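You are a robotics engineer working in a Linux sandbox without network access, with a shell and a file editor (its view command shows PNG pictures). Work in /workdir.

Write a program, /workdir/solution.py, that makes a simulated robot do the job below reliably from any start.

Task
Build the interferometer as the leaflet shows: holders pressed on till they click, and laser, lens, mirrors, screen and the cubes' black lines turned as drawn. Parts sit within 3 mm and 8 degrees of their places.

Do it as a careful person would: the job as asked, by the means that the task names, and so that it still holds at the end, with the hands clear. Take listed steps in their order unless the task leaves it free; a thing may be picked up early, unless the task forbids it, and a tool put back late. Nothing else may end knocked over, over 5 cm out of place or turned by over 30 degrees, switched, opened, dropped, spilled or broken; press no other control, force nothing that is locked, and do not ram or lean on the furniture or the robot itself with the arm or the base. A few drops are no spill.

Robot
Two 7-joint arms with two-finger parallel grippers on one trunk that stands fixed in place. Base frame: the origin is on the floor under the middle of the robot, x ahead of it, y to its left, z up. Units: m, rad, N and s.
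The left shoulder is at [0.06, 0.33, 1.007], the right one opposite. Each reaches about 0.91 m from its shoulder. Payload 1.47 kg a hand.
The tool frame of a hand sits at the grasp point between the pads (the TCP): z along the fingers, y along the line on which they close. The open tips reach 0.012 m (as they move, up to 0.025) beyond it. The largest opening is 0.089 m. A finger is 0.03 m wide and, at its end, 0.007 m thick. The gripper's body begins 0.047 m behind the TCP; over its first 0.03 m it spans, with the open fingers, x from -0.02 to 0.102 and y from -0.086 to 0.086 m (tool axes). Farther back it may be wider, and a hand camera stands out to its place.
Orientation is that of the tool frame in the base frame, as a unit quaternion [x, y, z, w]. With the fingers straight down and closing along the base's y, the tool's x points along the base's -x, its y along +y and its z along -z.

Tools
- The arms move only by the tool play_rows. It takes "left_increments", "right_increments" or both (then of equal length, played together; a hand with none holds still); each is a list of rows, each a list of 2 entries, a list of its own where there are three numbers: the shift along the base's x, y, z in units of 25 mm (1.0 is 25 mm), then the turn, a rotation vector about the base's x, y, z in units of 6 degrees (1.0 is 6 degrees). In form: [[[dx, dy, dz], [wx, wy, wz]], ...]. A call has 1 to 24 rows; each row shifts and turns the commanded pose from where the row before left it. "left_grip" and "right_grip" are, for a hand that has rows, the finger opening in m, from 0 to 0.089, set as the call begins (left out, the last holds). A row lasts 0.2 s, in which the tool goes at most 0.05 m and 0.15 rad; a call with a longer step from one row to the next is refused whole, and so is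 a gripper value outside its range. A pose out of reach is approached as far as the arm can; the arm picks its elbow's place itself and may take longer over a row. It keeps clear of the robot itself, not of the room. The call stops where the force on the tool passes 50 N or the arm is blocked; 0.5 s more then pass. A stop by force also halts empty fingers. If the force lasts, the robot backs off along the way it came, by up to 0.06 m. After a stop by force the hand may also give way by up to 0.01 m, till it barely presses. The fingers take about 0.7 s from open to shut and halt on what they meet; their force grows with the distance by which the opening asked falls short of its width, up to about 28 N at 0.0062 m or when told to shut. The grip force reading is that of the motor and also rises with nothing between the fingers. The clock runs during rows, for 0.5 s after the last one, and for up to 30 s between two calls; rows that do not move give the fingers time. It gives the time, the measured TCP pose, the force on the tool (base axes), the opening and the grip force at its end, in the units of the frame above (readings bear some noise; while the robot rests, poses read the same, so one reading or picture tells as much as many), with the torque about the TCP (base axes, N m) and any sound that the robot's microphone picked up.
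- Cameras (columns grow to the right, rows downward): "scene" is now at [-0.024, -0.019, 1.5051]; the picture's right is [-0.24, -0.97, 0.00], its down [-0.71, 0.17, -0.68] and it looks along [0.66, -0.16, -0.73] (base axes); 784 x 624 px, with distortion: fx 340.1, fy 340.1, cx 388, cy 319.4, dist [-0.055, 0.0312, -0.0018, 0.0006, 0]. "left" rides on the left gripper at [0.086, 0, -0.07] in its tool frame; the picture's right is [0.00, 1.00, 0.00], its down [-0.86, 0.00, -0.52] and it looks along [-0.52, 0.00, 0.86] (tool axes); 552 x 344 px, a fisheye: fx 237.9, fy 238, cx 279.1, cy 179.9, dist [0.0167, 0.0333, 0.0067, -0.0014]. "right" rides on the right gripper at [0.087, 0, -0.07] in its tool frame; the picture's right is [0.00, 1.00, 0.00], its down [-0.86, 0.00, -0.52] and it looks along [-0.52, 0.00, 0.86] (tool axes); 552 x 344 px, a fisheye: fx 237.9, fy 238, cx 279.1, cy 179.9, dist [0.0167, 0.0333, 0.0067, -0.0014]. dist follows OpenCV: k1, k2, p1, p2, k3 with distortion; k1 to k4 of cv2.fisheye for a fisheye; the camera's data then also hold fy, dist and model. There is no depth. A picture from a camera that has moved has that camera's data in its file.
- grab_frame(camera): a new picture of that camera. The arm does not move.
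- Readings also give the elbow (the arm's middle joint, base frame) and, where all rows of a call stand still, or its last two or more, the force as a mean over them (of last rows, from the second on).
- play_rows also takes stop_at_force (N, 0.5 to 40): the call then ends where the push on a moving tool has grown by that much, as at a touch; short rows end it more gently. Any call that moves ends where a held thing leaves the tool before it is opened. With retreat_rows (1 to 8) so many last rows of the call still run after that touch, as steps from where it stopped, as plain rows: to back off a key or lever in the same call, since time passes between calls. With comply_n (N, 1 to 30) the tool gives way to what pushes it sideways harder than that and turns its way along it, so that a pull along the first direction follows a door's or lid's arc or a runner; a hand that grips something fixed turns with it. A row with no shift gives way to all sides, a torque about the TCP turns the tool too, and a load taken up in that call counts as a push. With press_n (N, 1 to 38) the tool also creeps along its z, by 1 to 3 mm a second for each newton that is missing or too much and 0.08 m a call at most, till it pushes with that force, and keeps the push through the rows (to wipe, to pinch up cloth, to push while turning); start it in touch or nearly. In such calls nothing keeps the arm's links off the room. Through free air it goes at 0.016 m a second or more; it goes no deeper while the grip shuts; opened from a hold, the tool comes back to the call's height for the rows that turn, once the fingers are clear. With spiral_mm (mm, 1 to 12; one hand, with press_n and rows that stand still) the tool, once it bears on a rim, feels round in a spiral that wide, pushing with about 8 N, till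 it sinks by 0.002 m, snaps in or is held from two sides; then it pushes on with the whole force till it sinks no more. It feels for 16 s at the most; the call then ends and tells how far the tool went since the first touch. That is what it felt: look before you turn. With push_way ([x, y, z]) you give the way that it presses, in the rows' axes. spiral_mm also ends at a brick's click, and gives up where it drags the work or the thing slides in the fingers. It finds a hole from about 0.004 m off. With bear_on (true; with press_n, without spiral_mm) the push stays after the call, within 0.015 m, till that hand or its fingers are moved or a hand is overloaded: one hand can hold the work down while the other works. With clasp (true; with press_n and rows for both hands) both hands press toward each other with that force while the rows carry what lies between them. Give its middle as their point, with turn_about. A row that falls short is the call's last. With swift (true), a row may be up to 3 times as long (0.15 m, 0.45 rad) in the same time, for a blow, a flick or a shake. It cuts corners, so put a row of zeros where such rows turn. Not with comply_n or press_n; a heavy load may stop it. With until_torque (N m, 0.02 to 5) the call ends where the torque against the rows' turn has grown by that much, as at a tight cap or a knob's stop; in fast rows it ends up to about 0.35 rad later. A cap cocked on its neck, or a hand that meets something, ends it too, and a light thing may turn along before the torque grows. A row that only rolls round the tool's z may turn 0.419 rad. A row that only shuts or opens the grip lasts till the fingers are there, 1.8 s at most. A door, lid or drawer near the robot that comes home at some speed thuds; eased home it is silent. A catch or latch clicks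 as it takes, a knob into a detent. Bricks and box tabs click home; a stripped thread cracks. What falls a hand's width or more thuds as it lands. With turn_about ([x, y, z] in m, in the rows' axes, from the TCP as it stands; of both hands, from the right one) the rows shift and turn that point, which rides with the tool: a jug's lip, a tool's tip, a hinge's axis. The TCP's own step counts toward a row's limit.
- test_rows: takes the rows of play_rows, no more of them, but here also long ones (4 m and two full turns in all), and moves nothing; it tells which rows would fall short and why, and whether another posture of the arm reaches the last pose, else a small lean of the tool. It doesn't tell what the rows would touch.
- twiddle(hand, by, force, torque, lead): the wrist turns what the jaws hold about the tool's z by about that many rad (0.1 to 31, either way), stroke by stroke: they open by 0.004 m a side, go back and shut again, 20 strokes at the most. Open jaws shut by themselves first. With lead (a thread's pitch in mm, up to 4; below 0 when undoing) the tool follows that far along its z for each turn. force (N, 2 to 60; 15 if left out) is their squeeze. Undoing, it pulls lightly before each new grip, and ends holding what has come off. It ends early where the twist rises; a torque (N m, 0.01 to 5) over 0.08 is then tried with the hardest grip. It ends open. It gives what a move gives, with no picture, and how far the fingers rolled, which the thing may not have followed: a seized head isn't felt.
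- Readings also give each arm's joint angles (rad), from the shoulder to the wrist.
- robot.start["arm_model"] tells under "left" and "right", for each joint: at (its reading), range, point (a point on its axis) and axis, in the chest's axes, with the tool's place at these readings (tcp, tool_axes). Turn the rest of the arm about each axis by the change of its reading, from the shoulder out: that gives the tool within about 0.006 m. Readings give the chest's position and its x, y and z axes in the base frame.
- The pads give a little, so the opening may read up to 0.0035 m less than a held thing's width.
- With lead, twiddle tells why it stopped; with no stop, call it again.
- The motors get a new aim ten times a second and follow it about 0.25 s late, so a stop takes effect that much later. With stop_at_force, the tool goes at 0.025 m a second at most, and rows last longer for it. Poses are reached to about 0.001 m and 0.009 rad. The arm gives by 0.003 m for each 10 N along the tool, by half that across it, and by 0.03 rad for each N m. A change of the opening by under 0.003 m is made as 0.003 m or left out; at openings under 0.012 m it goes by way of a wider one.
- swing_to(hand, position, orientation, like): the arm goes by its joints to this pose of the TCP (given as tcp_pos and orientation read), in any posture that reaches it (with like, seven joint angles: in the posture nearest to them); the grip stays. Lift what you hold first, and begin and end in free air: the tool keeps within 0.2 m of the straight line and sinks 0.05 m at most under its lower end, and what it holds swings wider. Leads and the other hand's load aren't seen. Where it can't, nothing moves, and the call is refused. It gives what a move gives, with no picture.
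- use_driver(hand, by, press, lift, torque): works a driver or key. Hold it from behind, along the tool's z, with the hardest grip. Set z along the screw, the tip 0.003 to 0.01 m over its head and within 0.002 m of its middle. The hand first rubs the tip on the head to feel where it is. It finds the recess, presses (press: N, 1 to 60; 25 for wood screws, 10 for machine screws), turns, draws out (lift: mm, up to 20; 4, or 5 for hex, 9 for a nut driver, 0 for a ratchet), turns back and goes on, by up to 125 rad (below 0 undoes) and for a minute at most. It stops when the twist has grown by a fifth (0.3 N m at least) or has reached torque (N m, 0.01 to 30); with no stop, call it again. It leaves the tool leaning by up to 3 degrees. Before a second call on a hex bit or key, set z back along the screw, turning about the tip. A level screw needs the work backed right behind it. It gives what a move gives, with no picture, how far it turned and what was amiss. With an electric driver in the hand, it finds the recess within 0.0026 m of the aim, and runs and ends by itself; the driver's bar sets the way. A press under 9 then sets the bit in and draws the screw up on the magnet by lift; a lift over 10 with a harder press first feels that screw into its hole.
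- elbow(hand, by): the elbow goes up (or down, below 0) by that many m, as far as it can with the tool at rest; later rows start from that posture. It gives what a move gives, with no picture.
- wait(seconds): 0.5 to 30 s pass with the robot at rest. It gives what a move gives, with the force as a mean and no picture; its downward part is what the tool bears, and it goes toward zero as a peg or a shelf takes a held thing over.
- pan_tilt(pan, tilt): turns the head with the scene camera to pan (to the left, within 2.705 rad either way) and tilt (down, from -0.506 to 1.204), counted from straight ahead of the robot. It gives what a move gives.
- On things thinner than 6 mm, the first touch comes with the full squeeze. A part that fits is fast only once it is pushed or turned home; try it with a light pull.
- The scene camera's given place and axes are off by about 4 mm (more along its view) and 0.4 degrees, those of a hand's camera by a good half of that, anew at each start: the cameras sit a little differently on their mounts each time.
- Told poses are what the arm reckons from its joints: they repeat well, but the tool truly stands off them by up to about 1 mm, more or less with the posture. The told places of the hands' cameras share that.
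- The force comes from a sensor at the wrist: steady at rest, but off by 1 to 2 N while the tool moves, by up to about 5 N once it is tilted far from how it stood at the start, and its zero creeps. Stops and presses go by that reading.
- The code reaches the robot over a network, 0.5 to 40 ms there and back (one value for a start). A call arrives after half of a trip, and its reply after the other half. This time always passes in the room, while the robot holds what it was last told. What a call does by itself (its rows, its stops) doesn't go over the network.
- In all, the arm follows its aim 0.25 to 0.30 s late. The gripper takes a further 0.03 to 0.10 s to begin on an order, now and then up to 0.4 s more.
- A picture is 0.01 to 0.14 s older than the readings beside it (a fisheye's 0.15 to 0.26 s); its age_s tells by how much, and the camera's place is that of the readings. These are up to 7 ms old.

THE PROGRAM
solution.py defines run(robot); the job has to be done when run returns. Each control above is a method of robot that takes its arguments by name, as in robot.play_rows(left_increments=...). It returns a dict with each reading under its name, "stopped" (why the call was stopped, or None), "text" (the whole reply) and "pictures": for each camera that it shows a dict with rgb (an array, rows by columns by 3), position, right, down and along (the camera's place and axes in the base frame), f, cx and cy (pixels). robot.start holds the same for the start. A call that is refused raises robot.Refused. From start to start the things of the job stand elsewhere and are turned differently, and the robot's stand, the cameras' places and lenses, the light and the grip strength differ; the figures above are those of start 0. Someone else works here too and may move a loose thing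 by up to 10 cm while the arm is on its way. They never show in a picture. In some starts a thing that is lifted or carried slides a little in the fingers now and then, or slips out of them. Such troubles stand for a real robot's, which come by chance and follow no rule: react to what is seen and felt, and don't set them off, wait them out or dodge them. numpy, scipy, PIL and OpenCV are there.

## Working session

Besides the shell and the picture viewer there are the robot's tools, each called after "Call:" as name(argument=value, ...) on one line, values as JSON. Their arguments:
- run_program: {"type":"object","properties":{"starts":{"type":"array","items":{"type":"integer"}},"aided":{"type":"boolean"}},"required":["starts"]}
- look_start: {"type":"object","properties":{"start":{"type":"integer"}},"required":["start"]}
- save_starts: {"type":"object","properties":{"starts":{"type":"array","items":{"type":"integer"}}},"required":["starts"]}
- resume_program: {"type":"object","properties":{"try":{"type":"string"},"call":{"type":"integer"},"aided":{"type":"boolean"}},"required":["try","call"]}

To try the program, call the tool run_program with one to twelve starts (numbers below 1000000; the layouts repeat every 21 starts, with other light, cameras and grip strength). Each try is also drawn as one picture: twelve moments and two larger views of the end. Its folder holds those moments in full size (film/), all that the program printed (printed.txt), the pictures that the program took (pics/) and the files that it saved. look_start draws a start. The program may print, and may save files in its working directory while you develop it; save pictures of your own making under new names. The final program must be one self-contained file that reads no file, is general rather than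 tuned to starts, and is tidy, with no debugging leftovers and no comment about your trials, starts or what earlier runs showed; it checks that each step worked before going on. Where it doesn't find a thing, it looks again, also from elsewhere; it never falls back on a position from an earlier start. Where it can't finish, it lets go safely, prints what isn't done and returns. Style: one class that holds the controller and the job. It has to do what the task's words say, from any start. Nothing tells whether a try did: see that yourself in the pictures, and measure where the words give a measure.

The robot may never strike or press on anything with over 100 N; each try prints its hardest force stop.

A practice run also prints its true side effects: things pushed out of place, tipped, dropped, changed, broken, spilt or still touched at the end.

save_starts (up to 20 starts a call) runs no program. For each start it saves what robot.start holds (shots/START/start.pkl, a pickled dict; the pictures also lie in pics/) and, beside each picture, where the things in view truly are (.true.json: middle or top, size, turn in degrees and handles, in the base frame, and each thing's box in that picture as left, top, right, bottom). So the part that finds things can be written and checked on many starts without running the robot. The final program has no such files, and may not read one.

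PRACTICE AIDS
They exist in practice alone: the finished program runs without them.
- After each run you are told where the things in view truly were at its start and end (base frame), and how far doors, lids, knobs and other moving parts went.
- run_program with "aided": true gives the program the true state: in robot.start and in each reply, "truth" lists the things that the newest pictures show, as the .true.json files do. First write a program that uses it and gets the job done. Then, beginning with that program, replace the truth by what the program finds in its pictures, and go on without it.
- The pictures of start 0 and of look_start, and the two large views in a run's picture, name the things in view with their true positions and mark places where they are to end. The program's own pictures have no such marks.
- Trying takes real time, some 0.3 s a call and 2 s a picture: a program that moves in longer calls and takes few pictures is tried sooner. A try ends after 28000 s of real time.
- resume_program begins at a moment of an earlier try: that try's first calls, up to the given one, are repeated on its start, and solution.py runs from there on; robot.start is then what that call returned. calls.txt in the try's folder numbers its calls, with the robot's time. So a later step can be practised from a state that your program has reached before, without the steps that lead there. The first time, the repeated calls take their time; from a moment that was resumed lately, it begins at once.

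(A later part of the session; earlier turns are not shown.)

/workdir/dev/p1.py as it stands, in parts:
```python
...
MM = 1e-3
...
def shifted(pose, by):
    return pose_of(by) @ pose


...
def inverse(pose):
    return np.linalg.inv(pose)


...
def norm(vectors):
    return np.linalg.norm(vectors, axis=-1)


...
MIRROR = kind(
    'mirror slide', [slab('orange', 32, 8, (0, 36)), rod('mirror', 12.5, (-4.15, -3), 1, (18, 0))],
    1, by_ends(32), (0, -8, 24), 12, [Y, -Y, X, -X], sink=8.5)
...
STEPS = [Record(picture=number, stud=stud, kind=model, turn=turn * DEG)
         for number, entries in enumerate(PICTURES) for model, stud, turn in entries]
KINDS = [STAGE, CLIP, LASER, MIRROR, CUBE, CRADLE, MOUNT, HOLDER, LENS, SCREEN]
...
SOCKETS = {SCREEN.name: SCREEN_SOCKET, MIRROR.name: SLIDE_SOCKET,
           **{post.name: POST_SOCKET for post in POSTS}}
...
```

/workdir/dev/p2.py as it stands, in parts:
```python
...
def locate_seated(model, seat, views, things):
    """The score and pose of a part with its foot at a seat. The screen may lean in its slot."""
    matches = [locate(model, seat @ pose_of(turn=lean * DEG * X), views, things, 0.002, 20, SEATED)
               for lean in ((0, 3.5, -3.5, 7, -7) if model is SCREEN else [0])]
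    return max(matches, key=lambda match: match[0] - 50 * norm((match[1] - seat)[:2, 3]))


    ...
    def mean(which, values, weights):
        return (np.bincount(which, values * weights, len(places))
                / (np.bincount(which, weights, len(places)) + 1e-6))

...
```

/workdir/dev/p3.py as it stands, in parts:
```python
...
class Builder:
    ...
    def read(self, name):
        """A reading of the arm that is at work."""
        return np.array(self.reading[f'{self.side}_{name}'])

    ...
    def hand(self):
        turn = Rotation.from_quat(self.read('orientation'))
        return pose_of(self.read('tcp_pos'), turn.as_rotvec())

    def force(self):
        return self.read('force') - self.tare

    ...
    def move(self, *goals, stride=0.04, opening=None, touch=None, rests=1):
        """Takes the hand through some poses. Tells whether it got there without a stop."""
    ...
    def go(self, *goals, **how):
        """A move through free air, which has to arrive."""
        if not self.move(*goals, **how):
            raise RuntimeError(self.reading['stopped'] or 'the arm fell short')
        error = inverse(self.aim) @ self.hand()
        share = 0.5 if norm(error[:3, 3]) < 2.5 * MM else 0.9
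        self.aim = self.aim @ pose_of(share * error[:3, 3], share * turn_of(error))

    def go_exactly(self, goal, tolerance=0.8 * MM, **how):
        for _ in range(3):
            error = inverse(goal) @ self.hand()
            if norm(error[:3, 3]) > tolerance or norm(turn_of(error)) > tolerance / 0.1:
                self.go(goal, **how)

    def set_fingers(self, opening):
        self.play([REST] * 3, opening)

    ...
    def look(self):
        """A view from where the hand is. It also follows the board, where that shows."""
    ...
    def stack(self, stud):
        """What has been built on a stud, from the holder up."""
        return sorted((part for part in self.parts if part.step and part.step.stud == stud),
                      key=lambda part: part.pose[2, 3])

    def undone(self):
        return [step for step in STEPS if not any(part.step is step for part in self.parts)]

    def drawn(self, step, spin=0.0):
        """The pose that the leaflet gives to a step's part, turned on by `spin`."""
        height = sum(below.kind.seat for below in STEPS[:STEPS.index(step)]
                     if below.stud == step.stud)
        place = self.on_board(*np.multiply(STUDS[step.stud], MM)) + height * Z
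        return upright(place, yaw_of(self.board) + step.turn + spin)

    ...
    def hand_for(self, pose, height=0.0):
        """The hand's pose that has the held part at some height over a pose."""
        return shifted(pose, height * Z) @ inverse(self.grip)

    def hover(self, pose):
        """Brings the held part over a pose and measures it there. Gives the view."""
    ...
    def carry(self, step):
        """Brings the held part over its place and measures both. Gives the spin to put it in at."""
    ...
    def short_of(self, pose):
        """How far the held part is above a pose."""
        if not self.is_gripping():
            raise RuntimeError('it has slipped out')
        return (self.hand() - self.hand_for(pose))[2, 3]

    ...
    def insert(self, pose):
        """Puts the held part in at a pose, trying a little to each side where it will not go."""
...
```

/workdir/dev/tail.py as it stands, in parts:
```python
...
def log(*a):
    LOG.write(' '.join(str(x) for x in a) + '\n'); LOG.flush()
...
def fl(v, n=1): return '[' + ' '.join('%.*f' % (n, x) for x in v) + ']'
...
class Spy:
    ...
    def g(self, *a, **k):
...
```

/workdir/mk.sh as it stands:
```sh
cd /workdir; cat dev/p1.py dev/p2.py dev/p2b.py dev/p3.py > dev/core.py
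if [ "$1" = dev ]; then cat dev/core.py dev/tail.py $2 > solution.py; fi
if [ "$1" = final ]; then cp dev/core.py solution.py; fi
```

```bash
cd /workdir && sed -n 30,44p runs/031_start2220/calls.txt | cut -c1-200; for r in runs/0{17,19,20,30,31}_*; do python3 dev/brief.py $(basename $r) | grep "^holder" | grep -o "P\[[^]]*\]" | sed "s/^/$(basename $r) /" ; done > /tmp/press.txt; wc -l /tmp/press.txt; grep -v "S\]" /tmp/press.txt | cut -c1-200; echo; awk '{print $NF}' /tmp/press.txt | grep S | sed 's/S\]//; s/P\[//' | tr ':' ' ' | python3 -c "
import sys,numpy as np
a=np.loadtxt(sys.stdin); print(len(a)); print(np.percentile(a[:,0],[0,1,5,25,50,75,95,100])); print(np.percentile(a[:,1],[0,1,5,25,50,75,95,100]))"; shuf -n 25 /tmp/press.txt | cut -c1-120
```

```text
30 83.5 s play_rows
31 84.8 s play_rows
32 85.9 s play_rows
33 87.1 s play_rows
34 88.2 s play_rows
35 89.4 s play_rows
36 90.5 s play_rows
37 91.7 s play_rows
38 92.8 s play_rows
39 94.5 s play_rows
40 95.7 s play_rows
41 96.6 s play_rows
42 97.6 s play_rows
43 99.4 s play_rows
44 100.5 s play_rows
225 /tmp/press.txt
031_start2220 P[5.3:-0T 6.0:7 6.5:13 7.7:19 13.3:20 13.4:28 13.5:33 13.5:37 13.5:2B 7.0:-14 1.0:-14 0.4:-14 6.3:-1T 6.6:7 6.7:15 6.7:23 6.7:30 6.8:34 6.7:2B 6.7:2 6.7:2 6.7:2 0.7:-1 -0.3:-1 0.1:-1 7.9
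031_start2220 P[16.2:0T 16.2:8 16.0:15 16.1:22 16.1:29 16.2:33 16.4:2B 16.2:2 16.2:3 16.2:3 0.5:-1 -0.3:-1 0.0:-1 15.5:0T 15.5:8 15.2:15 15.3:22 15.5:29 15.6:33 15.4:2B 15.4:2 15.4:2 15.4:2 1.1:-1 0.1

223
[ 9.6   10.476 11.52  12.8   13.5   14.15  14.99  18.5  ]
[-1.  0.  0. 16. 19. 23. 27. 28.]
031_start68 P[5.4:-1T 6.1:9 8.2:16 10.5:24 14.0:27S]
030_start2139 P[5.5:0T 6.5:6 8.6:11 12.3:13S]
020_start61 P[4.9:-0T 5.4:8 7.4:18 13.6:16S]
031_start67 P[5.1:0T 5.6:8 7.3:13 9.5:18 10.2:25 13.9:0S]
020_start59 P[3.7:1T 5.2:8 6.7:15 11.5:17S]
020_start63 P[5.8:-0T 6.1:8 8.5:14 9.3:20 15.0:21S]
031_start67 P[4.6:0T 5.2:8 6.7:15 8.0:23 13.8:-0S]
031_start64 P[5.0:0T 5.9:7 6.5:14 8.0:20 11.7:23 14.3:27S]
031_start72 P[5.6:0T 7.1:8 8.5:16 10.5:23 15.0:24S]
031_start72 P[6.4:-1T 7.1:7 9.0:12 13.2:15S]
030_start2170 P[6.0:0T 7.1:7 8.2:12 13.0:14S]
031_start71 P[5.1:0T 5.2:8 7.2:14 8.6:18 12.2:0S]
031_start75 P[-0.2:-0 3.9:0T 4.9:9 6.4:17 13.0:15S]
030_start14 P[5.7:0T 5.8:8 6.0:17 9.3:21 13.8:0S]
020_start65 P[0.0:-1 5.6:-0T 6.0:10 8.3:15 14.2:15S]
020_start58 P[6.0:-0T 6.4:8 8.8:14 10.3:20 14.3:23S]
019_start55 P[5.2:0T 5.7:6 6.6:14 7.8:20 13.5:20S]
031_start2220 P[4.5:0T 5.1:8 6.1:13 7.4:20 10.7:22 13.5:0S]
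030_start14 P[4.9:-1T 5.3:6 7.0:14 11.9:14S]
031_start69 P[5.2:0T 5.7:8 7.2:14 8.5:22 13.8:22S]
031_start73 P[6.1:-0T 7.1:7 8.7:14 13.8:16S]
031_start67 P[5.1:0T 6.2:8 8.2:15 12.4:17S]
031_start72 P[3.9:0T 4.4:9 6.8:16 9.5:22 12.7:1S]
019_start55 P[4.8:0T 5.9:6 7.5:11 11.4:13S]
030_start64 P[5.3:0T 5.5:9 7.0:13 8.1:20 13.6:20S]
```

```bash
cd /workdir && grep -n "SNAP" runs/031_start2220/log.txt | sed 's/ Q \[[^]]*\]//' | cut -c1-200; cat > solution.py <<'E'
import numpy as np
def run(robot):
    def show(r):
        extra=[l for l in r['text'].split('\n') if not l.startswith(('left','right','chest','head','time','truth','stops so'))]
        print(np.round(np.array(r['right_tcp_pos'])*1000,1), r['right_force'], r['right_width'], ' '.join(extra)[:90])
    show(robot.start)
    for i in range(16):
        r=robot.play_rows(right_increments=[[[0.024 if i<5 else 0,0,0.1],[0,0,0]]]+[[[0,0,0],[0,0,0]]]*2); show(r)
E
```

```text
237:  #187 t302 3 [749.7 -368.5 789.0] e [6.3 -0.4 19.0] F [0.9 -0.3 0.1] M [0.08 -0.10 -0.02] w25.3  heard: snap stopped in row 3 (right hand): the force on the tool passed its limit at 50 N (the rea
262:  #201 t326 3 [677.5 -353.8 789.7] e [2.7 -0.4 7.0] F [1.8 -0.3 16.3] M [0.04 0.01 0.03] w25.6  heard: snap SNAP  
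290:  #218 t352 3 [693.9 -280.4 787.0] e [5.7 0.5 12.6] F [0.5 -1.0 23.7] M [-0.01 0.07 0.07] w25.0  heard: snap SNAP  
316:  #233 t378 3 [606.0 -337.8 786.8] e [5.4 0.4 11.8] F [0.5 -0.2 26.9] M [0.05 0.16 -0.02] w24.3  heard: snap SNAP  
342:  #248 t402 3 [621.7 -264.6 787.2] e [3.0 0.8 5.4] F [3.0 0.2 15.5] M [0.01 -0.04 -0.03] w25.3  heard: snap SNAP  
399:  #283 t491 3 [637.0 -191.5 787.8] e [2.9 0.7 6.1] F [2.1 1.1 15.9] M [0.00 -0.05 0.01] w25.3  heard: snap SNAP  
425:  #299 t519 3 [653.0 -117.6 787.2] e [2.6 0.5 5.6] F [3.3 0.8 13.1] M [0.07 -0.02 -0.02] w25.3  heard: snap SNAP  
```

Call:
resume_program(try="031_start2220", call=35)

```text
start 2220: the program ran to its end; ended at 108 s after 16 calls; force stops 0; side effects: mz holder3 is still touched; picture: runs/032_start2220/film.png
truly, at the start (base frame, m): breadboard middle [0.702, -0.244, 0.752], turned -103.0 degrees; laser cradle middle [0.719, 0.055, 0.773], turned -93.0 degrees; lens post middle [0.714, -0.035, 0.785], turned -93.0 degrees; cube table middle [0.57, -0.027, 0.773], turned -93.0 degrees; kinematic mount middle [0.652, -0.031, 0.783], turned -93.0 degrees; kinematic mount middle [0.657, 0.058, 0.783], turned -93.0 degrees; cube table middle [0.786, -0.038, 0.773], turned -93.0 degrees; screen clip middle [0.575, 0.063, 0.775], turned -93.0 degrees; laser module middle [0.506, -0.32, 0.752], turned -116.0 degrees; beam splitter cube middle [0.538, -0.156, 0.752], turned -96.0 degrees; mirror slide middle [0.557, -0.594, 0.763], turned -93.0 degrees; beam splitter cube middle [0.52, -0.255, 0.752], turned -73.0 degrees; mirror slide middle [0.622, -0.598, 0.763], turned -93.0 degrees; viewing screen middle [0.687, -0.601, 0.77], turned -93.0 degrees; click-on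 post holder middle [0.503, -0.45, 0.761], turned -62.0 degrees; click-on post holder middle [0.591, -0.461, 0.761], turned -97.0 degrees
truly, at the end (base frame, m): breadboard middle [0.699, -0.244, 0.76], turned -104.0 degrees; laser cradle middle [0.719, 0.055, 0.773], turned -93.0 degrees; lens post middle [0.714, -0.035, 0.785], turned -93.0 degrees; cube table middle [0.57, -0.027, 0.773], turned -93.0 degrees; kinematic mount middle [0.652, -0.031, 0.783], turned -93.0 degrees; kinematic mount middle [0.657, 0.058, 0.783], turned -93.0 degrees; cube table middle [0.786, -0.038, 0.773], turned -93.0 degrees; screen clip middle [0.575, 0.063, 0.775], turned -93.0 degrees; laser module middle [0.506, -0.32, 0.752], turned -116.0 degrees; beam splitter cube middle [0.538, -0.156, 0.752], turned -96.0 degrees; mirror slide middle [0.557, -0.594, 0.763], turned -93.0 degrees; beam splitter cube middle [0.52, -0.255, 0.752], turned -73.0 degrees; mirror slide middle [0.622, -0.598, 0.763], turned -93.0 degrees; viewing screen middle [0.687, -0.601, 0.77], turned -93.0 degrees; click-on post holder middle [0.503, -0.45, 0.761], turned -62.0 degrees; click-on post holder middle [0.591, -0.461, 0.761], turned -97.0 degrees
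[ 743.8 -370.4  789.7] [0.5, -0.5, 20.5] 0.0256 
[ 743.9 -370.4  789.7] [2.9, -0.2, 16.7] 0.0256 
[ 743.9 -370.4  789.6] [2.3, -0.1, 14.9] 0.0256 
[ 744.  -370.4  789.6] [4.3, -0.6, 10.9] 0.0256 
[ 744.  -370.4  789.6] [3.6, -0.5, 8.8] 0.0256 
[ 744.1 -370.4  789.6] [6.2, -0.5, 4.7] 0.0256 
[ 744.1 -370.4  789.6] [8.1, -0.3, 2.1] 0.0256 
[ 743.  -371.1  789.7] [8.6, -0.5, -1.2] 0.0256 
[ 742.1 -371.1  789.9] [7.6, -0.8, -2.5] 0.0256 
[ 740.4 -371.8  789.8] [5.4, -1.0, -4.7] 0.0256 
[ 739.6 -371.9  789.9] [5.0, -1.3, -6.7] 0.0256 
[ 737.8 -372.5  789.9] [2.6, -1.7, -9.1] 0.0256 
[ 737.1 -372.9  789.8] [2.9, -2.2, -10.9] 0.0256 
[ 736.2 -372.8  792.5] [0.9, -2.5, -13.0] 0.0256 
[ 736.2 -372.6  794.9] [0.8, -2.5, -13.3] 0.0256 
[ 736.3 -372.5  797.2] [1.0, -2.7, -13.0] 0.0256 
[ 739.4 -370.7  804.8] [0.2, -1.9, -13.2] 0.0256
```

```bash
cd /workdir && head -c 600 runs/031_start72/printed.txt; echo; ls runs/031_start72/film | head -20; grep -n -A32 "== mirror slide@near" runs/031_start72/log.txt | sed 's/ Q \[[^]]*\]//' | cut -c1-170 | grep -v "board (" | head -80
```

```text
the mirror slide for the near mirror: it does not sit as drawn
real 1913 s, cpu 70 s, calls 379

00_0s.png
01_27s.png
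02_75s.png
03_102s.png
04_135s.png
05_172s.png
06_233s.png
07_291s.png
08_364s.png
09_451s.png
10_564s.png
11_675s.png
605:== mirror slide@near mirror
606-- approach
607-  #325 t593 18 [460.3 -654.4 823.1] e [-158.5 -291.0 -75.3] F [-1.0 0.3 0.9] M [-0.06 -0.15 -0.01] w45.9     
608-  #326 look 59
609-    locate mirror slide 0.67 (-0.6 0.3 -0.1 | -0.0 -0.0 1.2)
610-    locate mirror slide 0.32 (0.6 -0.3 -0.1 | -0.0 0.0 1.2)
611-    plan lean 0 width 32.0 cost 0.6 
612-- take
613-  #327 t596 10 [460.6 -653.7 781.2] e [0.1 0.5 -41.9] F [-1.0 0.2 0.8] M [-0.04 -0.15 0.00] w45.9 T    
614-  #328 t597 3 [460.6 -653.6 781.2] e [-0.5 0.1 0.2] F [-1.0 0.2 1.0] M [-0.03 -0.14 -0.01] w32.0     
615-- carry
616-  #329 t602 24 [536.4 -422.8 920.3] e [75.3 230.9 139.3] F [-0.5 0.3 0.8] M [-0.05 -0.08 -0.01] w32.0     
617-  #330 t604 6 [540.8 -409.9 899.2] e [3.7 13.0 -21.4] F [-1.2 0.1 1.2] M [-0.03 -0.16 -0.01] w32.0     
618-  #331 look 60
620-    grip change [-0.0 -1.2 0.4] contact [-1.0 -0.0 -0.2]
621-    locate kinematic mount 0.53 (0.5 -1.7 -0.0 | -0.2 -0.0 0.4)
622-- insert
623-  #332 t606 5 [540.0 -410.9 868.4] e [-1.1 -0.9 -31.0] F [-0.8 0.1 0.8] M [-0.03 -0.12 -0.01] w32.0     
624-  #333 t608 6 [541.4 -411.0 862.2] e [1.1 -0.2 -6.2] F [-0.6 0.3 1.0] M [-0.05 -0.08 -0.01] w32.0 T stopped in row 4 TOUCH   
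625-  #334 t609 3 [539.6 -410.1 857.5] e [-1.8 0.9 -4.7] F [1.5 1.4 1.6] M [0.02 -0.17 0.01] w32.0     
626-  #335 t610 3 [539.8 -411.1 856.6] e [-0.2 -0.4 -0.6] F [0.2 0.5 1.7] M [-0.04 -0.11 0.00] w32.0 T stopped in row 2 TOUCH   
627-- centre
628-  #336 t611 4 [540.4 -410.0 856.4] e [0.6 1.1 -0.2] F [-0.8 -0.1 1.3] M [-0.01 -0.13 0.00] w32.0     
629-- release
630-  #337 t612 3 [540.4 -410.1 856.4] e [-0.1 0.3 -0.1] F [-0.7 0.1 1.2] M [-0.02 -0.11 0.00] w45.9     
631-  #338 t614 7 [539.8 -410.4 898.7] e [-0.7 -0.0 42.2] F [-0.7 -0.1 1.1] M [0.01 -0.10 -0.01] w45.9     
632-  #339 look 61
634-- check
635-    locate mirror slide 0.76 (0.8 4.8 0.3 | -0.0 0.0 -0.2)
636-  #340 t616 6 [512.1 -427.6 918.8] e [-28.1 -17.2 20.3] F [-0.7 0.1 1.2] M [-0.04 -0.09 -0.01] w88.7     
637-  #341 look 62
--
652:== mirror slide@near mirror
653-- approach
654-  #349 t634 24 [544.0 -402.9 914.8] e [4.9 -15.1 -4.9] F [-0.6 0.3 0.7] M [0.01 -0.06 0.04] w45.9     
655-  #350 t637 13 [545.5 -407.3 902.7] e [1.6 -5.2 -11.9] F [0.0 0.7 1.5] M [-0.03 -0.08 0.06] w45.9     
656-  #351 look 66
658-    locate mirror slide 0.76 (0.3 0.2 0.0 | 0.0 -0.0 0.1)
659-    locate mirror slide 0.68 (-0.3 -0.1 -0.0 | 0.0 0.0 0.1)
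660-    plan lean 30 width 32.0 cost 6.1 
661-- take
662-  #352 t639 10 [546.0 -407.4 860.2] e [0.5 -0.3 -42.3] F [0.3 0.5 1.8] M [0.01 -0.06 0.04] w45.9 T    
663-  #353 t641 3 [546.1 -407.4 860.3] e [1.0 -0.7 -0.1] F [0.3 0.5 2.1] M [-0.02 -0.07 0.05] w32.0     
664-- carry
665-  #354 t644 10 [550.3 -406.2 903.8] e [5.2 0.5 43.4] F [0.4 1.0 1.0] M [-0.08 -0.02 0.06] w32.0     
666-  #355 look 67
668-    grip change [0.1 0.5 -0.2] contact [0.1 0.0 -0.1]
669-    locate kinematic mount 0.59 (0.9 1.6 -1.8 | -0.3 0.1 0.1)
670-- insert
671-  #356 t646 5 [549.6 -405.9 872.5] e [-0.3 0.1 -31.2] F [0.1 0.9 1.6] M [-0.04 -0.09 0.07] w32.0     
672-  #357 t647 6 [549.8 -406.1 868.4] e [0.2 -0.3 -4.3] F [0.2 0.6 1.7] M [-0.06 -0.06 0.06] w32.0 T stopped in row 3 TOUCH   
673-  #358 t648 3 [550.5 -405.3 868.3] e [0.7 0.8 -0.1] F [1.0 1.1 9.9] M [-0.14 -0.01 0.07] w32.0     
674-  #359 t649 3 [551.0 -404.9 868.1] e [2.7 1.0 4.7] F [1.2 1.5 18.0] M [-0.13 0.14 0.05] w32.0     
675-  #360 t650 3 [550.9 -405.1 868.2] e [4.0 0.6 9.8] F [0.2 0.7 1.6] M [-0.03 -0.04 0.04] w32.0     
676-  #361 look 68
678-    grip change [-0.1 0.0 0.2] contact [0.0 0.0 0.0]
679-  #362 t652 2 [546.8 -406.9 872.5] e [-4.2 -2.0 4.4] F [0.3 0.6 1.0] M [-0.03 -0.02 0.04] w32.0     
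680-  #363 t653 2 [548.0 -407.5 873.3] e [0.8 -0.6 0.6] F [0.4 0.8 1.2] M [-0.05 -0.02 0.05] w32.0     
681-  #364 t654 2 [547.5 -406.0 873.4] e [-0.3 1.2 0.3] F [0.2 0.7 1.3] M [-0.03 -0.05 0.05] w32.0     
682-  #365 t656 6 [547.6 -407.1 860.1] e [0.1 -0.7 -13.1] F [0.3 0.9 1.9] M [-0.03 0.00 0.04] w32.0 T stopped in row 5 TOUCH   
683-- centre
684-  #366 t657 4 [549.0 -406.2 860.4] e [1.4 0.9 0.3] F [-2.3 0.0 2.6] M [-0.19 0.04 0.10] w32.0     
```

```bash
cd /workdir && grep -n -A46 "== screen@screen" runs/031_start74/log.txt | sed 's/ Q \[[^]]*\]//' | cut -c1-170 | grep -v "board (\|locate screen 0" | head -70
```

```text
676:== screen@screen
677-- approach
678-  #371 t758 20 [646.0 -674.4 834.9] e [29.4 -470.0 -51.7] F [0.5 -0.3 0.6] M [0.03 0.06 -0.03] w63.9     
679-  #372 look 82
681-    plan lean 0 width 50.0 cost 0.0 
682-- take
683-  #373 t760 2 [646.1 -674.4 835.2] e [0.1 -0.1 0.2] F [0.2 -0.4 0.4] M [0.05 0.02 -0.03] w63.9     
684-  #374 t763 12 [646.1 -674.4 782.6] e [0.1 -0.0 -52.5] F [0.7 0.0 0.4] M [-0.01 0.09 -0.02] w63.9 T    
685-  #375 t764 3 [646.2 -674.5 782.8] e [0.3 -0.2 0.9] F [0.4 0.0 0.7] M [-0.02 0.05 -0.03] w50.1     
686-- carry
687-  #376 t768 17 [727.3 -450.5 902.6] e [81.4 223.8 120.7] F [0.3 -0.4 0.2] M [0.04 0.02 -0.03] w50.1     
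688-  #377 look 83
690-    grip change [0.1 -0.4 -1.0] contact [-0.2 0.0 -0.0]
691-    locate screen clip 0.62 (0.1 0.1 -0.3 | 0.0 -0.0 -0.1)
692-- insert
693-  #378 t770 5 [727.1 -450.5 872.4] e [0.3 -0.2 -30.2] F [0.4 -0.1 0.1] M [0.00 0.06 -0.02] w50.1     
694-  #379 t771 2 [728.0 -450.8 872.0] e [0.8 -0.4 -0.0] F [0.5 0.2 0.2] M [-0.03 0.05 -0.04] w50.1     
695-  #380 t772 2 [727.3 -450.1 871.4] e [-0.3 0.4 -0.4] F [0.7 0.1 -0.1] M [-0.04 0.10 -0.03] w50.1     
696-  #381 t774 6 [727.9 -449.6 857.5] e [0.6 0.6 -14.0] F [0.4 0.1 0.6] M [-0.01 0.08 -0.04] w50.1 T stopped in row 6 TOUCH   
697-- centre
698-  #382 t775 4 [727.7 -450.0 857.5] e [-0.2 -0.4 0.0] F [0.5 0.1 0.5] M [0.00 0.09 -0.02] w50.1     
699-- release
700-  #383 t777 3 [727.7 -450.0 857.5] e [0.2 0.1 0.0] F [0.4 -0.1 0.4] M [-0.01 0.05 -0.03] w63.9     
701-  #384 t779 8 [727.2 -450.1 909.4] e [-0.3 0.0 51.9] F [0.2 -0.1 0.2] M [0.01 0.02 -0.04] w63.9     
702-  #385 look 84
704-- check
710-  #386 t784 21 [705.5 -466.2 927.6] e [-21.8 -16.1 17.9] F [0.4 0.0 0.4] M [-0.01 0.06 -0.03] w88.8     
711-  #387 look 85
713-  #388 t787 12 [718.9 -402.2 949.9] e [13.4 63.8 22.7] F [0.4 -0.1 0.3] M [0.04 0.06 -0.05] w88.8     
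714-  #389 look 86
716-  #390 t790 10 [738.6 -456.8 930.4] e [19.8 -54.6 -19.1] F [0.3 0.0 0.4] M [0.00 0.03 -0.04] w88.8     
717-  #391 look 87
719-  #392 t794 19 [730.6 -423.4 927.8] e [-7.8 33.1 -2.5] F [0.5 -0.1 0.3] M [0.01 0.06 -0.04] w88.8     
720-  #393 look 88
--
730:== screen@screen
731-- approach
732-  #395 t800 16 [724.0 -449.4 911.5] e [-6.2 -26.1 -15.8] F [0.6 -0.1 0.1] M [0.01 0.07 -0.02] w63.9     
733-  #396 look 89
736-    plan lean 5 width 50.0 cost 0.8 
737-- take
738-  #397 t801 2 [724.1 -449.4 911.5] e [0.4 -0.1 -0.1] F [0.3 -0.2 0.2] M [0.01 0.01 -0.03] w63.9     
739-  #398 t804 12 [723.4 -449.2 859.1] e [-0.2 0.1 -52.5] F [0.5 -0.4 0.3] M [0.04 0.06 -0.02] w63.9 T    
740-  #399 t805 3 [723.4 -449.1 859.4] e [0.3 0.1 0.9] F [0.7 0.2 1.0] M [0.01 0.07 -0.03] w50.1     
741-- carry
742-  #400 t807 9 [728.1 -449.4 904.7] e [5.0 -0.2 46.2] F [0.4 -0.2 0.2] M [0.02 0.06 -0.03] w50.1     
743-  #401 look 90
745-    grip change [-0.1 -1.2 1.6] contact [-0.2 0.0 0.5]
746-    locate screen clip 0.71 (-0.0 -0.7 -0.1 | -0.1 -0.0 1.0)
747-- insert
748-  #402 t810 5 [727.7 -449.4 873.7] e [-0.1 0.1 -30.5] F [0.4 -0.1 0.3] M [0.00 0.06 -0.04] w50.1     
749-  #403 t811 6 [728.0 -449.6 859.3] e [0.3 0.1 -14.3] F [0.2 -0.3 0.6] M [0.04 0.06 -0.03] w50.1 T stopped in row 6 TOUCH   
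750-- centre
751-  #404 t813 4 [727.8 -450.5 859.6] e [-0.2 -0.9 0.3] F [0.2 0.0 0.4] M [0.01 0.05 -0.03] w50.1     
752-- release
753-  #405 t814 3 [727.8 -450.5 859.7] e [0.1 -0.2 0.3] F [0.3 -0.3 0.3] M [0.02 0.05 -0.03] w63.9     
754-  #406 t816 8 [727.5 -450.8 909.9] e [-0.2 -0.5 50.5] F [0.6 -0.3 -0.1] M [0.04 0.09 -0.03] w63.9     
755-  #407 look 91
757-- check
763-== mirror slide@far mirror
764-- approach
765-  #408 t820 14 [574.0 -665.9 823.4] e [-153.6 -215.4 -86.7] F [0.6 -0.2 0.2] M [0.01 0.08 -0.03] w45.9     
766-  #409 look 92
767-    locate mirror slide 0.68 (0.1 0.3 -0.2 | -0.0 0.0 -1.1)
768-    locate mirror slide 0.31 (-0.1 -0.4 -0.2 | -0.0 -0.0 -1.0)
769-    plan lean 0 width 32.0 cost 0.1 
770-- take
771-  #410 t823 10 [574.1 -665.9 780.9] e [0.1 -0.0 -42.6] F [0.4 0.1 0.2] M [-0.02 0.04 -0.03] w45.9 T    
772-  #411 t824 3 [574.2 -665.9 781.1] e [-0.1 -0.1 -0.3] F [0.6 -0.5 0.5] M [0.04 0.06 -0.04] w32.1     
773-- carry
```

```bash
cd /workdir && cat > dev/t70.py <<'E'
import numpy as np
# board x y yaw | cradle | lens | table1 | table2 | clip | near mount | near mirror | far mount | far mirror
D={64:"734 -159 -92.5 663 -43 659 -118 656 -192 727 -271 802 -274 646 -274 651 -269 738 -190 733 -194",
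2220:"704 -244 -102 653 -118 636 -192 621 -265 679 -353 753 -370 598 -343 604 -338 703 -275 696 -279",
67:"743 -281 -94 675 -162 669 -237 663 -312 732 -393 807 -398 651 -393 657 -387 744 -312 738 -318",
68:"671 -311 -103 621 -184 604 -257 587 -330 644 -420 717 -437 564 -408 571 -403 669 -342 663 -346",
69:"688 -175 -88 608 -65 610 -140 612 -215 690 -287 765 -285 609 -296 614 -290 694 -206 689 -212",
70:"746 -167 -96 682 -47 674 -121 666 -196 731 -279 807 -287 651 -276 657 -272 748 -199 742 -203",
71:"741 -235 -86 655 -129 661 -204 667 -278 748 -347 823 -342 667 -360 671 -354 747 -266 742 -273",
72:"636 -323 -104 588 -195 571 -268 553 -341 607 -432 680 -450 526 -419 533 -414 633 -355 626 -359",
73:"694 -273 -96 629 -153 621 -228 613 -302 680 -385 755 -393 598 -383 604 -378 695 -305 688 -310",
74:"676 -326 -101 622 -201 608 -274 594 -348 654 -436 727 -450 572 -427 578 -422 675 -357 669 -361",
75:"665 -341 -109 630 -210 605 -280 580 -351 626 -447 697 -472 547 -426 554 -423 659 -372 653 -376"}
M=np.array([0,-112.5-75j,-37.5-75j,37.5-75j,112.5,112.5+75j])
for k,s in D.items():
    v=list(map(float,s.split())); v.pop(2); z=np.array(v[::2])+1j*np.array(v[1::2])
    a=np.angle(((z[:6]-z[:6].mean())*np.conj(M-M.mean())).sum()); r=np.exp(1j*a); o=z[:6].mean()-r*M.mean()
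    l=(z-o)/r
    f=lambda c:'(%4.1f %4.1f)'%(c.real,c.imag)
    n=(l[6:8]-(112.5-75j))/np.exp(-1j*np.radians(135)); m=(l[8:]-37.5)/np.exp(1j*np.pi/4)
    print(k,'resid %.1f'%abs(l[:6]-M).max(),'near',*map(f,n),'far',*map(f,m))
E
python3 dev/t70.py; for r in 64 2220 67 68 69 70 71 72 73 74 75; do echo $r $(grep -A60 "== inspect" runs/031_start$r/log.txt | grep "locate mirror" | tail -2 | cut -c24-); done
```

```text
64 resid 1.4 near (-0.5  9.2) (-0.2  2.1) far ( 0.3  9.3) (-0.1  2.9)
2220 resid 1.3 near ( 0.4  9.2) ( 1.3  1.5) far (-0.2  9.8) (-0.7  1.8)
67 resid 1.8 near (-0.5  9.1) ( 0.1  0.7) far (-0.7  8.1) (-0.1 -0.3)
68 resid 1.8 near (-0.3  8.4) ( 0.2 -0.2) far ( 0.1  9.6) ( 0.3  2.4)
69 resid 1.4 near ( 0.2  8.7) ( 0.7  0.9) far ( 0.1  9.0) ( 0.6  1.2)
70 resid 1.4 near (-0.2  8.6) (-0.9  1.4) far ( 0.6  9.2) ( 0.0  2.0)
71 resid 1.7 near ( 0.5  9.3) ( 1.3  2.1) far (-0.6  8.1) ( 0.1 -0.5)
72 resid 1.4 near ( 0.0 10.2) ( 0.7  1.6) far ( 0.4  8.5) ( 0.2  0.4)
73 resid 1.8 near ( 0.2  9.8) ( 0.3  2.0) far ( 0.2  8.6) (-0.4  0.0)
74 resid 1.2 near ( 0.3  9.6) ( 1.0  1.8) far (-0.4  8.9) (-0.4  1.7)
75 resid 1.4 near ( 0.0  9.4) (-0.3  1.8) far (-0.4  8.9) ( 0.6  1.7)
64 0.76 (0.0 2.6 0.3 | -0.2 -0.1 -1.1) 0.65 (0.6 3.5 -0.5 | -0.1 -0.0 0.1)
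2220 0.74 (0.2 1.6 0.5 | -0.1 -0.1 -0.4) 0.63 (1.0 2.8 0.0 | -0.1 -0.0 0.6)
67 0.78 (0.3 0.0 -0.8 | 0.1 0.0 -0.4) 0.68 (-0.1 1.4 -0.4 | -0.1 0.0 1.6)
68 0.79 (0.6 1.7 -0.4 | -0.3 -0.1 -0.5) 0.69 (0.1 1.0 -0.4 | -0.3 -0.1 0.7)
69 0.76 (0.3 1.6 0.2 | -0.1 -0.1 -0.2) 0.69 (0.4 0.7 0.1 | -0.1 0.0 0.5)
70 0.78 (0.3 1.8 -0.1 | -0.3 -0.1 -0.4) 0.72 (-0.6 2.9 0.0 | -0.3 -0.0 0.2)
71 0.77 (0.9 0.1 0.7 | 0.3 -0.0 -0.2) 0.61 (-0.0 2.5 0.8 | -0.3 0.0 1.2)
72 0.78 (0.1 0.3 -0.8 | 0.2 0.0 0.7) 0.67 (0.5 2.1 0.3 | -0.1 -0.0 0.7)
73 0.74 (0.1 0.3 -0.4 | 0.0 0.0 -0.1) 0.60 (-0.2 2.4 -0.1 | -0.3 -0.1 0.3)
74 0.74 (0.1 1.7 0.1 | -0.2 -0.1 -0.5) 0.65 (0.1 2.8 -0.0 | -0.1 0.1 2.2)
75 0.75 (0.2 1.9 0.5 | -0.0 -0.1 -1.1) 0.69 (0.0 2.5 -0.7 | -0.3 -0.0 1.3)
```

```bash
cd /workdir && for r in runs/020_* runs/030_*; do echo $(basename $r) $(grep -A60 "== inspect" $r/log.txt | grep "locate mirror" | tail -2 | cut -c24- | sed 's/|.*//'); done; grep -n -A16 "def centre" runs/030_start60/solution.py; grep -n -B1 -A1 "self.centre" runs/030_start60/solution.py;  for r in 64 68 70 74 67; do python3 dev/brief.py 031_start$r | grep "^mirr\|^kin" | cut -c1-200; done
```

```text
020_start56 0.71 (-0.1 1.4 0.1 0.60 (-0.0 1.0 -0.2
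020_start57 0.75 (0.1 1.7 0.9 0.72 (0.6 -0.0 -0.2
020_start58 0.78 (0.2 -0.1 -1.3 0.68 (0.1 3.2 -0.1
020_start59 0.73 (0.2 1.8 1.0 0.69 (-0.2 1.0 0.6
020_start60
020_start61 0.75 (0.4 1.6 0.4 0.69 (-0.1 2.4 0.0
020_start63 0.77 (-0.1 0.3 -0.3 0.68 (-0.1 1.2 -0.6
020_start64 0.72 (-0.9 2.0 1.0 0.64 (0.0 2.4 0.0
020_start65 0.74 (0.2 1.6 0.4 0.70 (-0.8 2.2 0.2
020_start66 0.78 (-0.0 0.1 0.3 0.68 (0.3 1.0 -0.4
030_start14 0.79 (0.4 0.5 -0.8 0.70 (-0.0 1.2 -0.6
030_start2117 0.70 (-1.7 -2.2 -0.0 0.67 (0.4 0.3 -0.2
030_start2139 0.80 (0.5 -0.1 -1.1 0.66 (0.5 2.4 0.5
030_start2170 0.74 (-0.2 2.7 0.3 0.72 (-0.2 2.5 -0.1
030_start2193 0.78 (0.4 1.5 -0.2 0.70 (0.1 0.7 -0.3
030_start2216 0.77 (0.4 0.2 -1.3 0.60 (-0.2 0.7 -0.2
030_start2220 0.73 (0.3 1.5 -1.8 0.67 (-0.2 0.4 -0.1
030_start2222 0.74 (0.4 2.1 -0.9 0.70 (0.1 0.6 -0.1
030_start60 0.76 (-0.4 1.9 0.8 0.68 (0.4 2.4 0.1
030_start64 0.71 (-0.0 2.1 1.9 0.65 (-0.6 -0.0 0.5
kinemat@farmir A.59 L18 S.70 P[5.6:-0T 9.7:0 34.6:1T] C.58
kinemat@nearmi A.60 L20 G(-0.8,-0.3|-1.7) S.55 P[-0.6:-1 5.1:-1T 9.7:-1 30.0:-1T 32.8:2 34.8:-0T] C.56(0.0,0.8,-1.6|0.2)
mirrors@farmir A.71(0.3,-0.9,-0.1|3.3) A.32(-0.3,0.9,-0.1|3.4) L0 S.65 P[11.3:0T] C.68(0.2,2.3,-0.4|-2.2)
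mirrors@nearmi A.67 A.31 L0 S.56 P[-0.9:-0 12.1:1T] C.80(0.7,2.9,-0.4|0.0)
kinemat@farmir A.65(0.2,-1.7,-0.1|-0.4) L0 S.69 P[7.4:-0T 11.9:-0 36.7:0T] C.65
kinemat@nearmi A.65(-0.7,-1.6,-0.1|-0.9) L0 S.73 P[36.0:0T] C.56
mirrors@farmir A.70 A.36(1.6,-8.0,0.0|0.1) L0 S.62 P[0.4:-0 7.0:0T 11.9:-0 13.0:0T] C.60(0.5,1.8,-0.3|-3.9)
mirrors@nearmi A.73 A.33(-2.4,-12.0,-0.0|-1.1) L0 S.53 P[-0.1:-1 12.8:0T] C.81
kinemat@farmir A.58 L18 S.60 P[36.7:0T] C.55(-0.1,0.3,-2.7|0.4)
kinemat@nearmi A.57 L8 G(-0.6,-0.7|-1.5) S.73 P[-0.6:-0 35.4:0T] C.58
mirrors@farmir A.71 A.34 L3 G(-0.6,0.4|-1.5) S.57 P[7.5:-0T 12.5:-0 12.8:0T] C.61(0.4,3.1,0.5|0.4)
mirrors@nearmi A.69 A.32(0.2,-0.2,-0.0|2.6) L0 S.55 P[-1.2:-0 12.0:1T] C.79(-0.3,2.8,0.3|0.3)
kinemat@farmir A.63(0.1,-2.1,-0.3|0.2) L0 S.69 P[6.6:-0T 10.9:-0 35.5:0T] C.65
kinemat@nearmi A.67(0.3,-2.1,-0.4|-0.4) L0 S.72 P[0.3:-0 35.9:1T] C.51
mirrors@farmir A.68 A.31 L0 S.62 P[12.2:0T] C.58(-0.1,1.6,-1.1|-1.0)
mirrors@nearmi A.66 A.31(1.2,-7.1,0.0|0.5) L0 !! stopped in row 20 (right hand): the held thing left the too
mirrors@nearmi any.80 found at [556 -516 758] up [-0.01 -0.01 1.00] fi.81 fi.39 L5 G(-0.9,2.6|-1.3) S.52 P[-0.3:0 11.5:1T] C.80(0.4,2.0,-0.5|1.6)
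kinemat@farmir A.58(0.8,-2.3,-0.1|-0.1) L10 S.68 P[35.3:0T] C.55
kinemat@nearmi A.63(-0.0,-1.6,-0.4|0.3) L0 S.73 P[36.5:0T] C.55(0.6,-0.7,-1.8|0.5)
mirrors@farmir A.72 A.38(-0.4,-7.6,-0.1|-0.2) L0 S.62 P[12.4:0T] C.63(0.3,-0.3,-0.5|-3.7)
mirrors@nearmi A.74 A.37(-0.4,-8.2,-0.0|4.6) L0 S.56 P[12.3:0T] C.79
```

```bash
cd /workdir && cat dev/h_lean.py dev/mkstate.py; for r in 64 2220 67 68 69 70 71 72 73 74 75; do echo $r $(awk '/^== /{s=$0} /^- /{p=$2} /locate (kinematic|mirror)/{ if (p=="check"||p=="carry") { if (s ~ /far/) f=f" "$6; else if (s ~ /near/) n=n" "$6 } } END{print "far",f," | near",n}' runs/031_start$r/log.txt); done
```

```text
def restore(b, run, n):
    D = pickle.loads(STATE); L = D['look']; K = {k.name: k for k in KINDS}
    b.__dict__.update({k: v for k, v in L.items() if k in vars(b) and k != 'parts'}); b.leaflet = D['leaflet']
    b.sockets = [Record(kind=SOCKETS[k], pose=p) for k, p in L['sockets']]; b.lost = []
    b.parts = [Record(**dict(p, kind=K[p['kind']], step=None if p['step'] is None else STEPS[p['step']])) for p in L['parts']]
    b.held = next((p for p in b.parts if p.held), None)
def harness(b):
    restore(b, None, None); step = [s for s in STEPS if s.kind is SCREEN][0]; part = b.held
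    spin = b.carry(step); v = b.board[:3, 1]; clip = b.stack('screen')[-1]
    for dy, dz in [(1.5, 0), (1.5, 1), (-1.5, 0), (-1.5, 1), (0, -1.5), (0, 0), (0, 1), (2.5, 1), (2.5, 0), (-2.5, 1), (-2.5, 0), (0, -1.5), (0, 0), (0, 1), (1.5, 0), (1.5, 1), (-1.5, 0), (-1.5, 1)]:
        g = b.seat(step, spin)
        b.go_exactly(b.hand_for(g, 0.014), stride=0.01); b.move(b.aim, rests=3); b.tare = b.read('force')
        b.insert(g); f0 = b.force()
        b.move(shifted(b.hand_for(g, b.short_of(g) + dz * MM), dy * MM * v), stride=0.006, rests=3); f = b.force(); off = (b.hand() - b.hand_for(g))[:3, 3]
        b.set_fingers(b.hold.opening); view = b.look(); T = {t['name']: t for t in b.robot.truth}; s, c = T['viewing screen'], T['screen clip']
        sight = aimed(view, [clip], g[:3, 3] + 0.025 * Z, g[2, 3] + 0.01)
        a = max(np.arange(-8, 8.1, 0.5), key=lambda a: likeness(SCREEN, turned(g, g[:3, 3] + 0.005 * Z, np.cross(Z, v) * a * DEG), [sight])[0])
        log('TRUTH', (dy, dz), 'in', fl([f0 @ v, f0[2]]), 'off', fl([off @ v / MM, off[2] / MM]), 'F', fl([f @ v, f[2]]), '->', s['tilt'], s['centre'][0], c['tilt'], c['centre'][0], 'seen', a)
        pose = turned(g, g[:3, 3] + 0.005 * Z, np.cross(Z, v) * np.sign(a) * s['tilt'] * DEG)
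        pose = shifted(pose, v * 0.045 * (a - np.sign(a) * s['tilt']) * DEG)
        b.go_exactly(pose @ b.hold.hand)
        b.grip = b.first_grip = inverse(b.hand()) @ pose
        b.set_fingers(b.hold.width - 0.01); b.go(shifted(b.aim, 0.03 * Z)); view = b.hover(g)
        clip.pose = locate(CLIP, clip.pose, [view], [part], 0.002, 10, SEATED)[1]
import sys,pickle
sys.path.insert(0,'/workdir/dev')
D=pickle.load(open(f'/workdir/runs/{sys.argv[1]}/looks.pkl','rb')); L=D['looks'][int(sys.argv[2])]
open('/workdir/solution.py','a').write('STATE = %r\n'%pickle.dumps(dict(look=L,leaflet=D['leaflet']))); print('call',L['call'])
64 far 0.4 -0.4 2.3 | near 0.8 -0.6 2.9
2220 far 0.3 -0.9 1.5 | near 1.1 -1.0 2.6
67 far -0.2 -0.2 -0.3 | near -0.7 0.3 0.5
68 far 0.2 -0.6 1.8 | near 0.4 0.8 0.4
69 far -0.1 -0.8 1.4 | near 0.1 0.1 0.5
70 far 0.3 -0.5 3.1 | near 0.2 -0.7 2.8
71 far -0.4 -0.3 0.5 | near -0.3 -0.2 2.7
72 far -0.0 -0.4 0.9 | near 0.8 -1.7 4.8 4.5 1.6 1.6
73 far -0.1 -0.2 0.1 | near -0.2 -2.9 2.2
74 far -0.0 -0.2 1.6 | near 0.3 -0.5 2.0
75 far 0.1 -0.3 1.9 | near 0.3 -0.5 2.5
```

```bash
cd /workdir && cat > dev/h_mir.py <<'E'

def restore(b):
    D = pickle.loads(STATE); L = D['look']; K = {k.name: k for k in KINDS}
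    b.__dict__.update({k: v for k, v in L.items() if k in vars(b) and k != 'parts'}); b.leaflet = D['leaflet']
    b.sockets = [Record(kind=SOCKETS[k], pose=p) for k, p in L['sockets']]; b.lost = []
    b.parts = [Record(**dict(p, kind=K[p['kind']], step=None if p['step'] is None else STEPS[p['step']])) for p in L['parts']]
    b.held = next((p for p in b.parts if p.held), None)
def harness(b):
    restore(b); step = b.undone()[0]; part = b.held
    spin = b.carry(step); mount = b.stack(step.stud)[-1]; g = b.drawn(step, spin); v = g[:3, 1]
    def state():
        view = b.look(); out = []
        for name in ('kinematic mount', 'mirror slide'):
            t = min((t for t in b.robot.truth if t['name'] == name), key=lambda t: norm(np.array(t['centre'][:2]) - g[:2, 3]))
            out.append('%s %.1f' % (t['tilt'], (np.array(t['centre']) - g[:3, 3]) @ v / MM))
        return view, ' / '.join(out)
    for way in TRIALS:
        b.go_exactly(b.hand_for(g, 0.014), stride=0.01); b.move(b.aim, rests=3); b.tare = b.read('force'); s0 = state()[1]
        b.insert(g); f0 = b.force(); off0 = (b.hand() - b.hand_for(g))[:3, 3]; s1 = state()[1]; h = b.short_of(g)
        for dy, dz in way: b.go(shifted(b.hand_for(g, h + dz * MM), dy * MM * v), stride=0.006, rests=3)
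        f = b.force(); off = (b.hand() - b.hand_for(g))[:3, 3]; s2 = state()[1]
        b.set_fingers(b.hold.opening); view, s3 = state()
        b.go(shifted(b.aim, 0.04 * Z), stride=0.012, rests=3); view, s4 = state()
        pose = locate_seated(MIRROR, g, [view], [mount])[1]
        log('TRUTH', way, 'before', s0, '| in', fl([off0 @ v / MM, off0[2] / MM]), fl([f0 @ v, f0[2]]), s1, '| centred', fl([off @ v / MM, off[2] / MM]), fl([f @ v, f[2]]), s2, '| open', s3, '| up', s4, 'seen %.1f' % ((pose - g)[:3, 3] @ v / MM))
        b.go_exactly(pose @ b.hold.hand, stride=0.01)
        b.grip = b.first_grip = inverse(b.hand()) @ pose
        b.set_fingers(b.hold.width - 0.01)
        b.go(shifted(b.hand_for(g, 0.001), -1.0 * MM * v), stride=0.006, rests=3)
        b.go(shifted(b.aim, 0.03 * Z)); b.hover(g)
TRIALS = [[(0, 0)], [(-1.5, 0)], [(-2, 0.5), (0, 0.5)], [(0, 1)], [(-1, 1)], [(-3, 0)], [(0, 0)], [(-1.5, 0)], [(-2, 0.5), (0, 0.5)], [(0, 1)], [(-1, 1)], [(1.5, 0)]]
E
sh mk.sh dev dev/h_mir.py; grep -A22 "== mirror slide@far" runs/031_start70/log.txt | grep "look\|^-"
```

```text
- approach
  #333 look 65
- take
- carry
  #338 look 66
- insert
- centre
```

```bash
cd /workdir && python3 dev/mkstate.py 031_start70 66
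```

```text
call 338
```

Call:
resume_program(try="031_start70", call=338, aided=true)

```text
start 70: the program ran to its end; ended at 850 s after 205 calls; force stops 0; side effects: mz mirror1 is still touched; picture: runs/033_start70/film.png
truly, at the start (base frame, m): breadboard middle [0.746, -0.167, 0.752], turned -96.0 degrees; laser cradle middle [0.708, 0.13, 0.773], turned -85.0 degrees; lens post middle [0.716, 0.04, 0.785], turned -85.0 degrees; cube table middle [0.573, 0.026, 0.773], turned -85.0 degrees; kinematic mount middle [0.655, 0.034, 0.783], turned -85.0 degrees; kinematic mount middle [0.646, 0.124, 0.783], turned -85.0 degrees; cube table middle [0.788, 0.047, 0.773], turned -85.0 degrees; screen clip middle [0.565, 0.116, 0.775], turned -85.0 degrees; laser module middle [0.564, -0.291, 0.752], turned -84.0 degrees; beam splitter cube middle [0.558, -0.078, 0.752], turned -65.0 degrees; mirror slide middle [0.641, -0.537, 0.763], turned -85.0 degrees; beam splitter cube middle [0.568, -0.183, 0.752], turned -84.0 degrees; mirror slide middle [0.706, -0.531, 0.763], turned -85.0 degrees; viewing screen middle [0.77, -0.524, 0.77], turned -85.0 degrees; click-on post holder middle [0.57, -0.381, 0.761], turned -103.0 degrees; click-on post holder middle [0.64, -0.396, 0.761], turned -63.0 degrees
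truly, at the end (base frame, m): breadboard middle [0.746, -0.167, 0.752], turned -96.0 degrees; laser cradle middle [0.682, -0.047, 0.797], turned -97.0 degrees; lens post middle [0.674, -0.121, 0.809], turned -6.0 degrees; cube table middle [0.666, -0.196, 0.797], turned -6.0 degrees; kinematic mount middle [0.651, -0.276, 0.807], turned 129.0 degrees; kinematic mount middle [0.747, -0.199, 0.807], turned -51.0 degrees; cube table middle [0.731, -0.279, 0.797], turned -6.0 degrees; screen clip middle [0.807, -0.287, 0.799], turned -96.0 degrees; laser module middle [0.682, -0.052, 0.832], turned -97.0 degrees; beam splitter cube middle [0.731, -0.279, 0.833], turned -96.0 degrees; mirror slide middle [0.641, -0.537, 0.763], turned -85.0 degrees; beam splitter cube middle [0.667, -0.196, 0.832], turned -96.0 degrees; mirror slide middle [0.739, -0.209, 0.846], turned -44.0 degrees; viewing screen middle [0.807, -0.287, 0.845], turned -96.0 degrees; click-on post holder middle [0.682, -0.047, 0.778], turned -56.0 degrees; click-on post holder middle [0.666, -0.196, 0.778], turned -39.0 degrees
 line 2042, in g
    try: r = f(self, *a, **k)
             ~^^^^^^^^^^^^^^^
  File "solution.py", line 1841, in insert
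    raise RuntimeError('it does not go home')
RuntimeError: it does not go home

real 530 s, cpu 18 s, calls 205
```

```bash
cd /workdir && grep TRUTH runs/033_start70/log.txt | cut -c7-260
```

```text
[(0, 0)] before 2 9.2 / 2 1.5 | in [0.2 -0.4] [-0.3 -0.2] 2 9.3 / 1 1.5 | centred [-0.0 -0.8] [-0.2 0.4] 2 9.9 / 2 0.7 | open 2 9.3 / 2 2.1 | up 2 9.3 / 2 2.1 seen 2.9
[(-1.5, 0)] before 1 7.1 / 3 -1.3 | in [0.0 1.8] [0.2 0.7] 1 8.5 / 3 0.1 | centred [-1.1 1.6] [0.3 0.5] 1 7.9 / 3 -1.3 | open 1 8.5 / 1 -0.7 | up 1 8.5 / 1 -0.7 seen -1.5
[(-2, 0.5), (0, 0.5)] before 1 8.5 / 2 0.7 | in [0.2 -0.8] [0.2 1.0] 2 9.9 / 2 0.7 | centred [-0.1 -0.4] [0.0 0.1] 1 9.3 / 1 0.7 | open 1 9.3 / 1 1.5 | up 1 9.3 / 1 1.5 seen 1.5
[(0, 1)] before 1 8.5 / 0 0.1 | in [0.2 -0.9] [-0.6 0.4] 0 8.5 / 0 0.7 | centred [0.5 0.2] [-0.5 -0.4] 1 9.3 / 0 0.7 | open 0 8.5 / 0 -0.1 | up 0 8.5 / 0 -0.1 seen -0.5
[(-1, 1)] before 2 9.3 / 1 1.5 | in [-0.1 -1.5] [0.2 0.5] 2 9.3 / 1 1.3 | centred [-0.7 -0.7] [-0.0 -0.1] 1 9.3 / 1 0.1 | open 2 9.9 / 2 1.5 | up 2 9.9 / 2 1.5 seen 2.2
[(-3, 0)] before 2 9.3 / 3 1.5 | in [-0.1 0.0] [0.1 0.5] 2 9.3 / 3 1.5 | centred [-2.5 0.2] [1.2 0.4] 1 8.5 / 3 -1.5 | open 0 9.3 / 0 0.7 | up 0 9.3 / 0 0.7 seen 0.6
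[(0, 0)] before 2 9.3 / 0 0.7 | in [0.7 -0.7] [-0.1 0.5] 1 9.3 / 0 0.7 | centred [-0.2 -1.0] [0.1 0.1] 1 8.5 / 0 0.7 | open 2 9.3 / 2 1.5 | up 2 9.3 / 2 1.5 seen 2.7
[(-1.5, 0)] before 1 8.5 / 3 0.7 | in [0.2 0.8] [0.1 0.5] 1 9.3 / 3 0.7 | centred [-1.9 0.9] [0.6 -0.2] 0 8.5 / 3 -1.5 | open 0 8.5 / 0 -0.1 | up 0 8.5 / 0 -0.1 seen 0.0
[(-2, 0.5), (0, 0.5)] before 2 9.3 / 1 0.7 | in [0.1 -0.8] [-0.2 0.6] 2 9.9 / 1 1.3 | centred [-0.2 -0.2] [0.1 0.0] 1 9.3 / 1 0.7 | open 0 8.5 / 0 -0.7 | up 0 8.5 / 0 -0.7 seen 2.1
```

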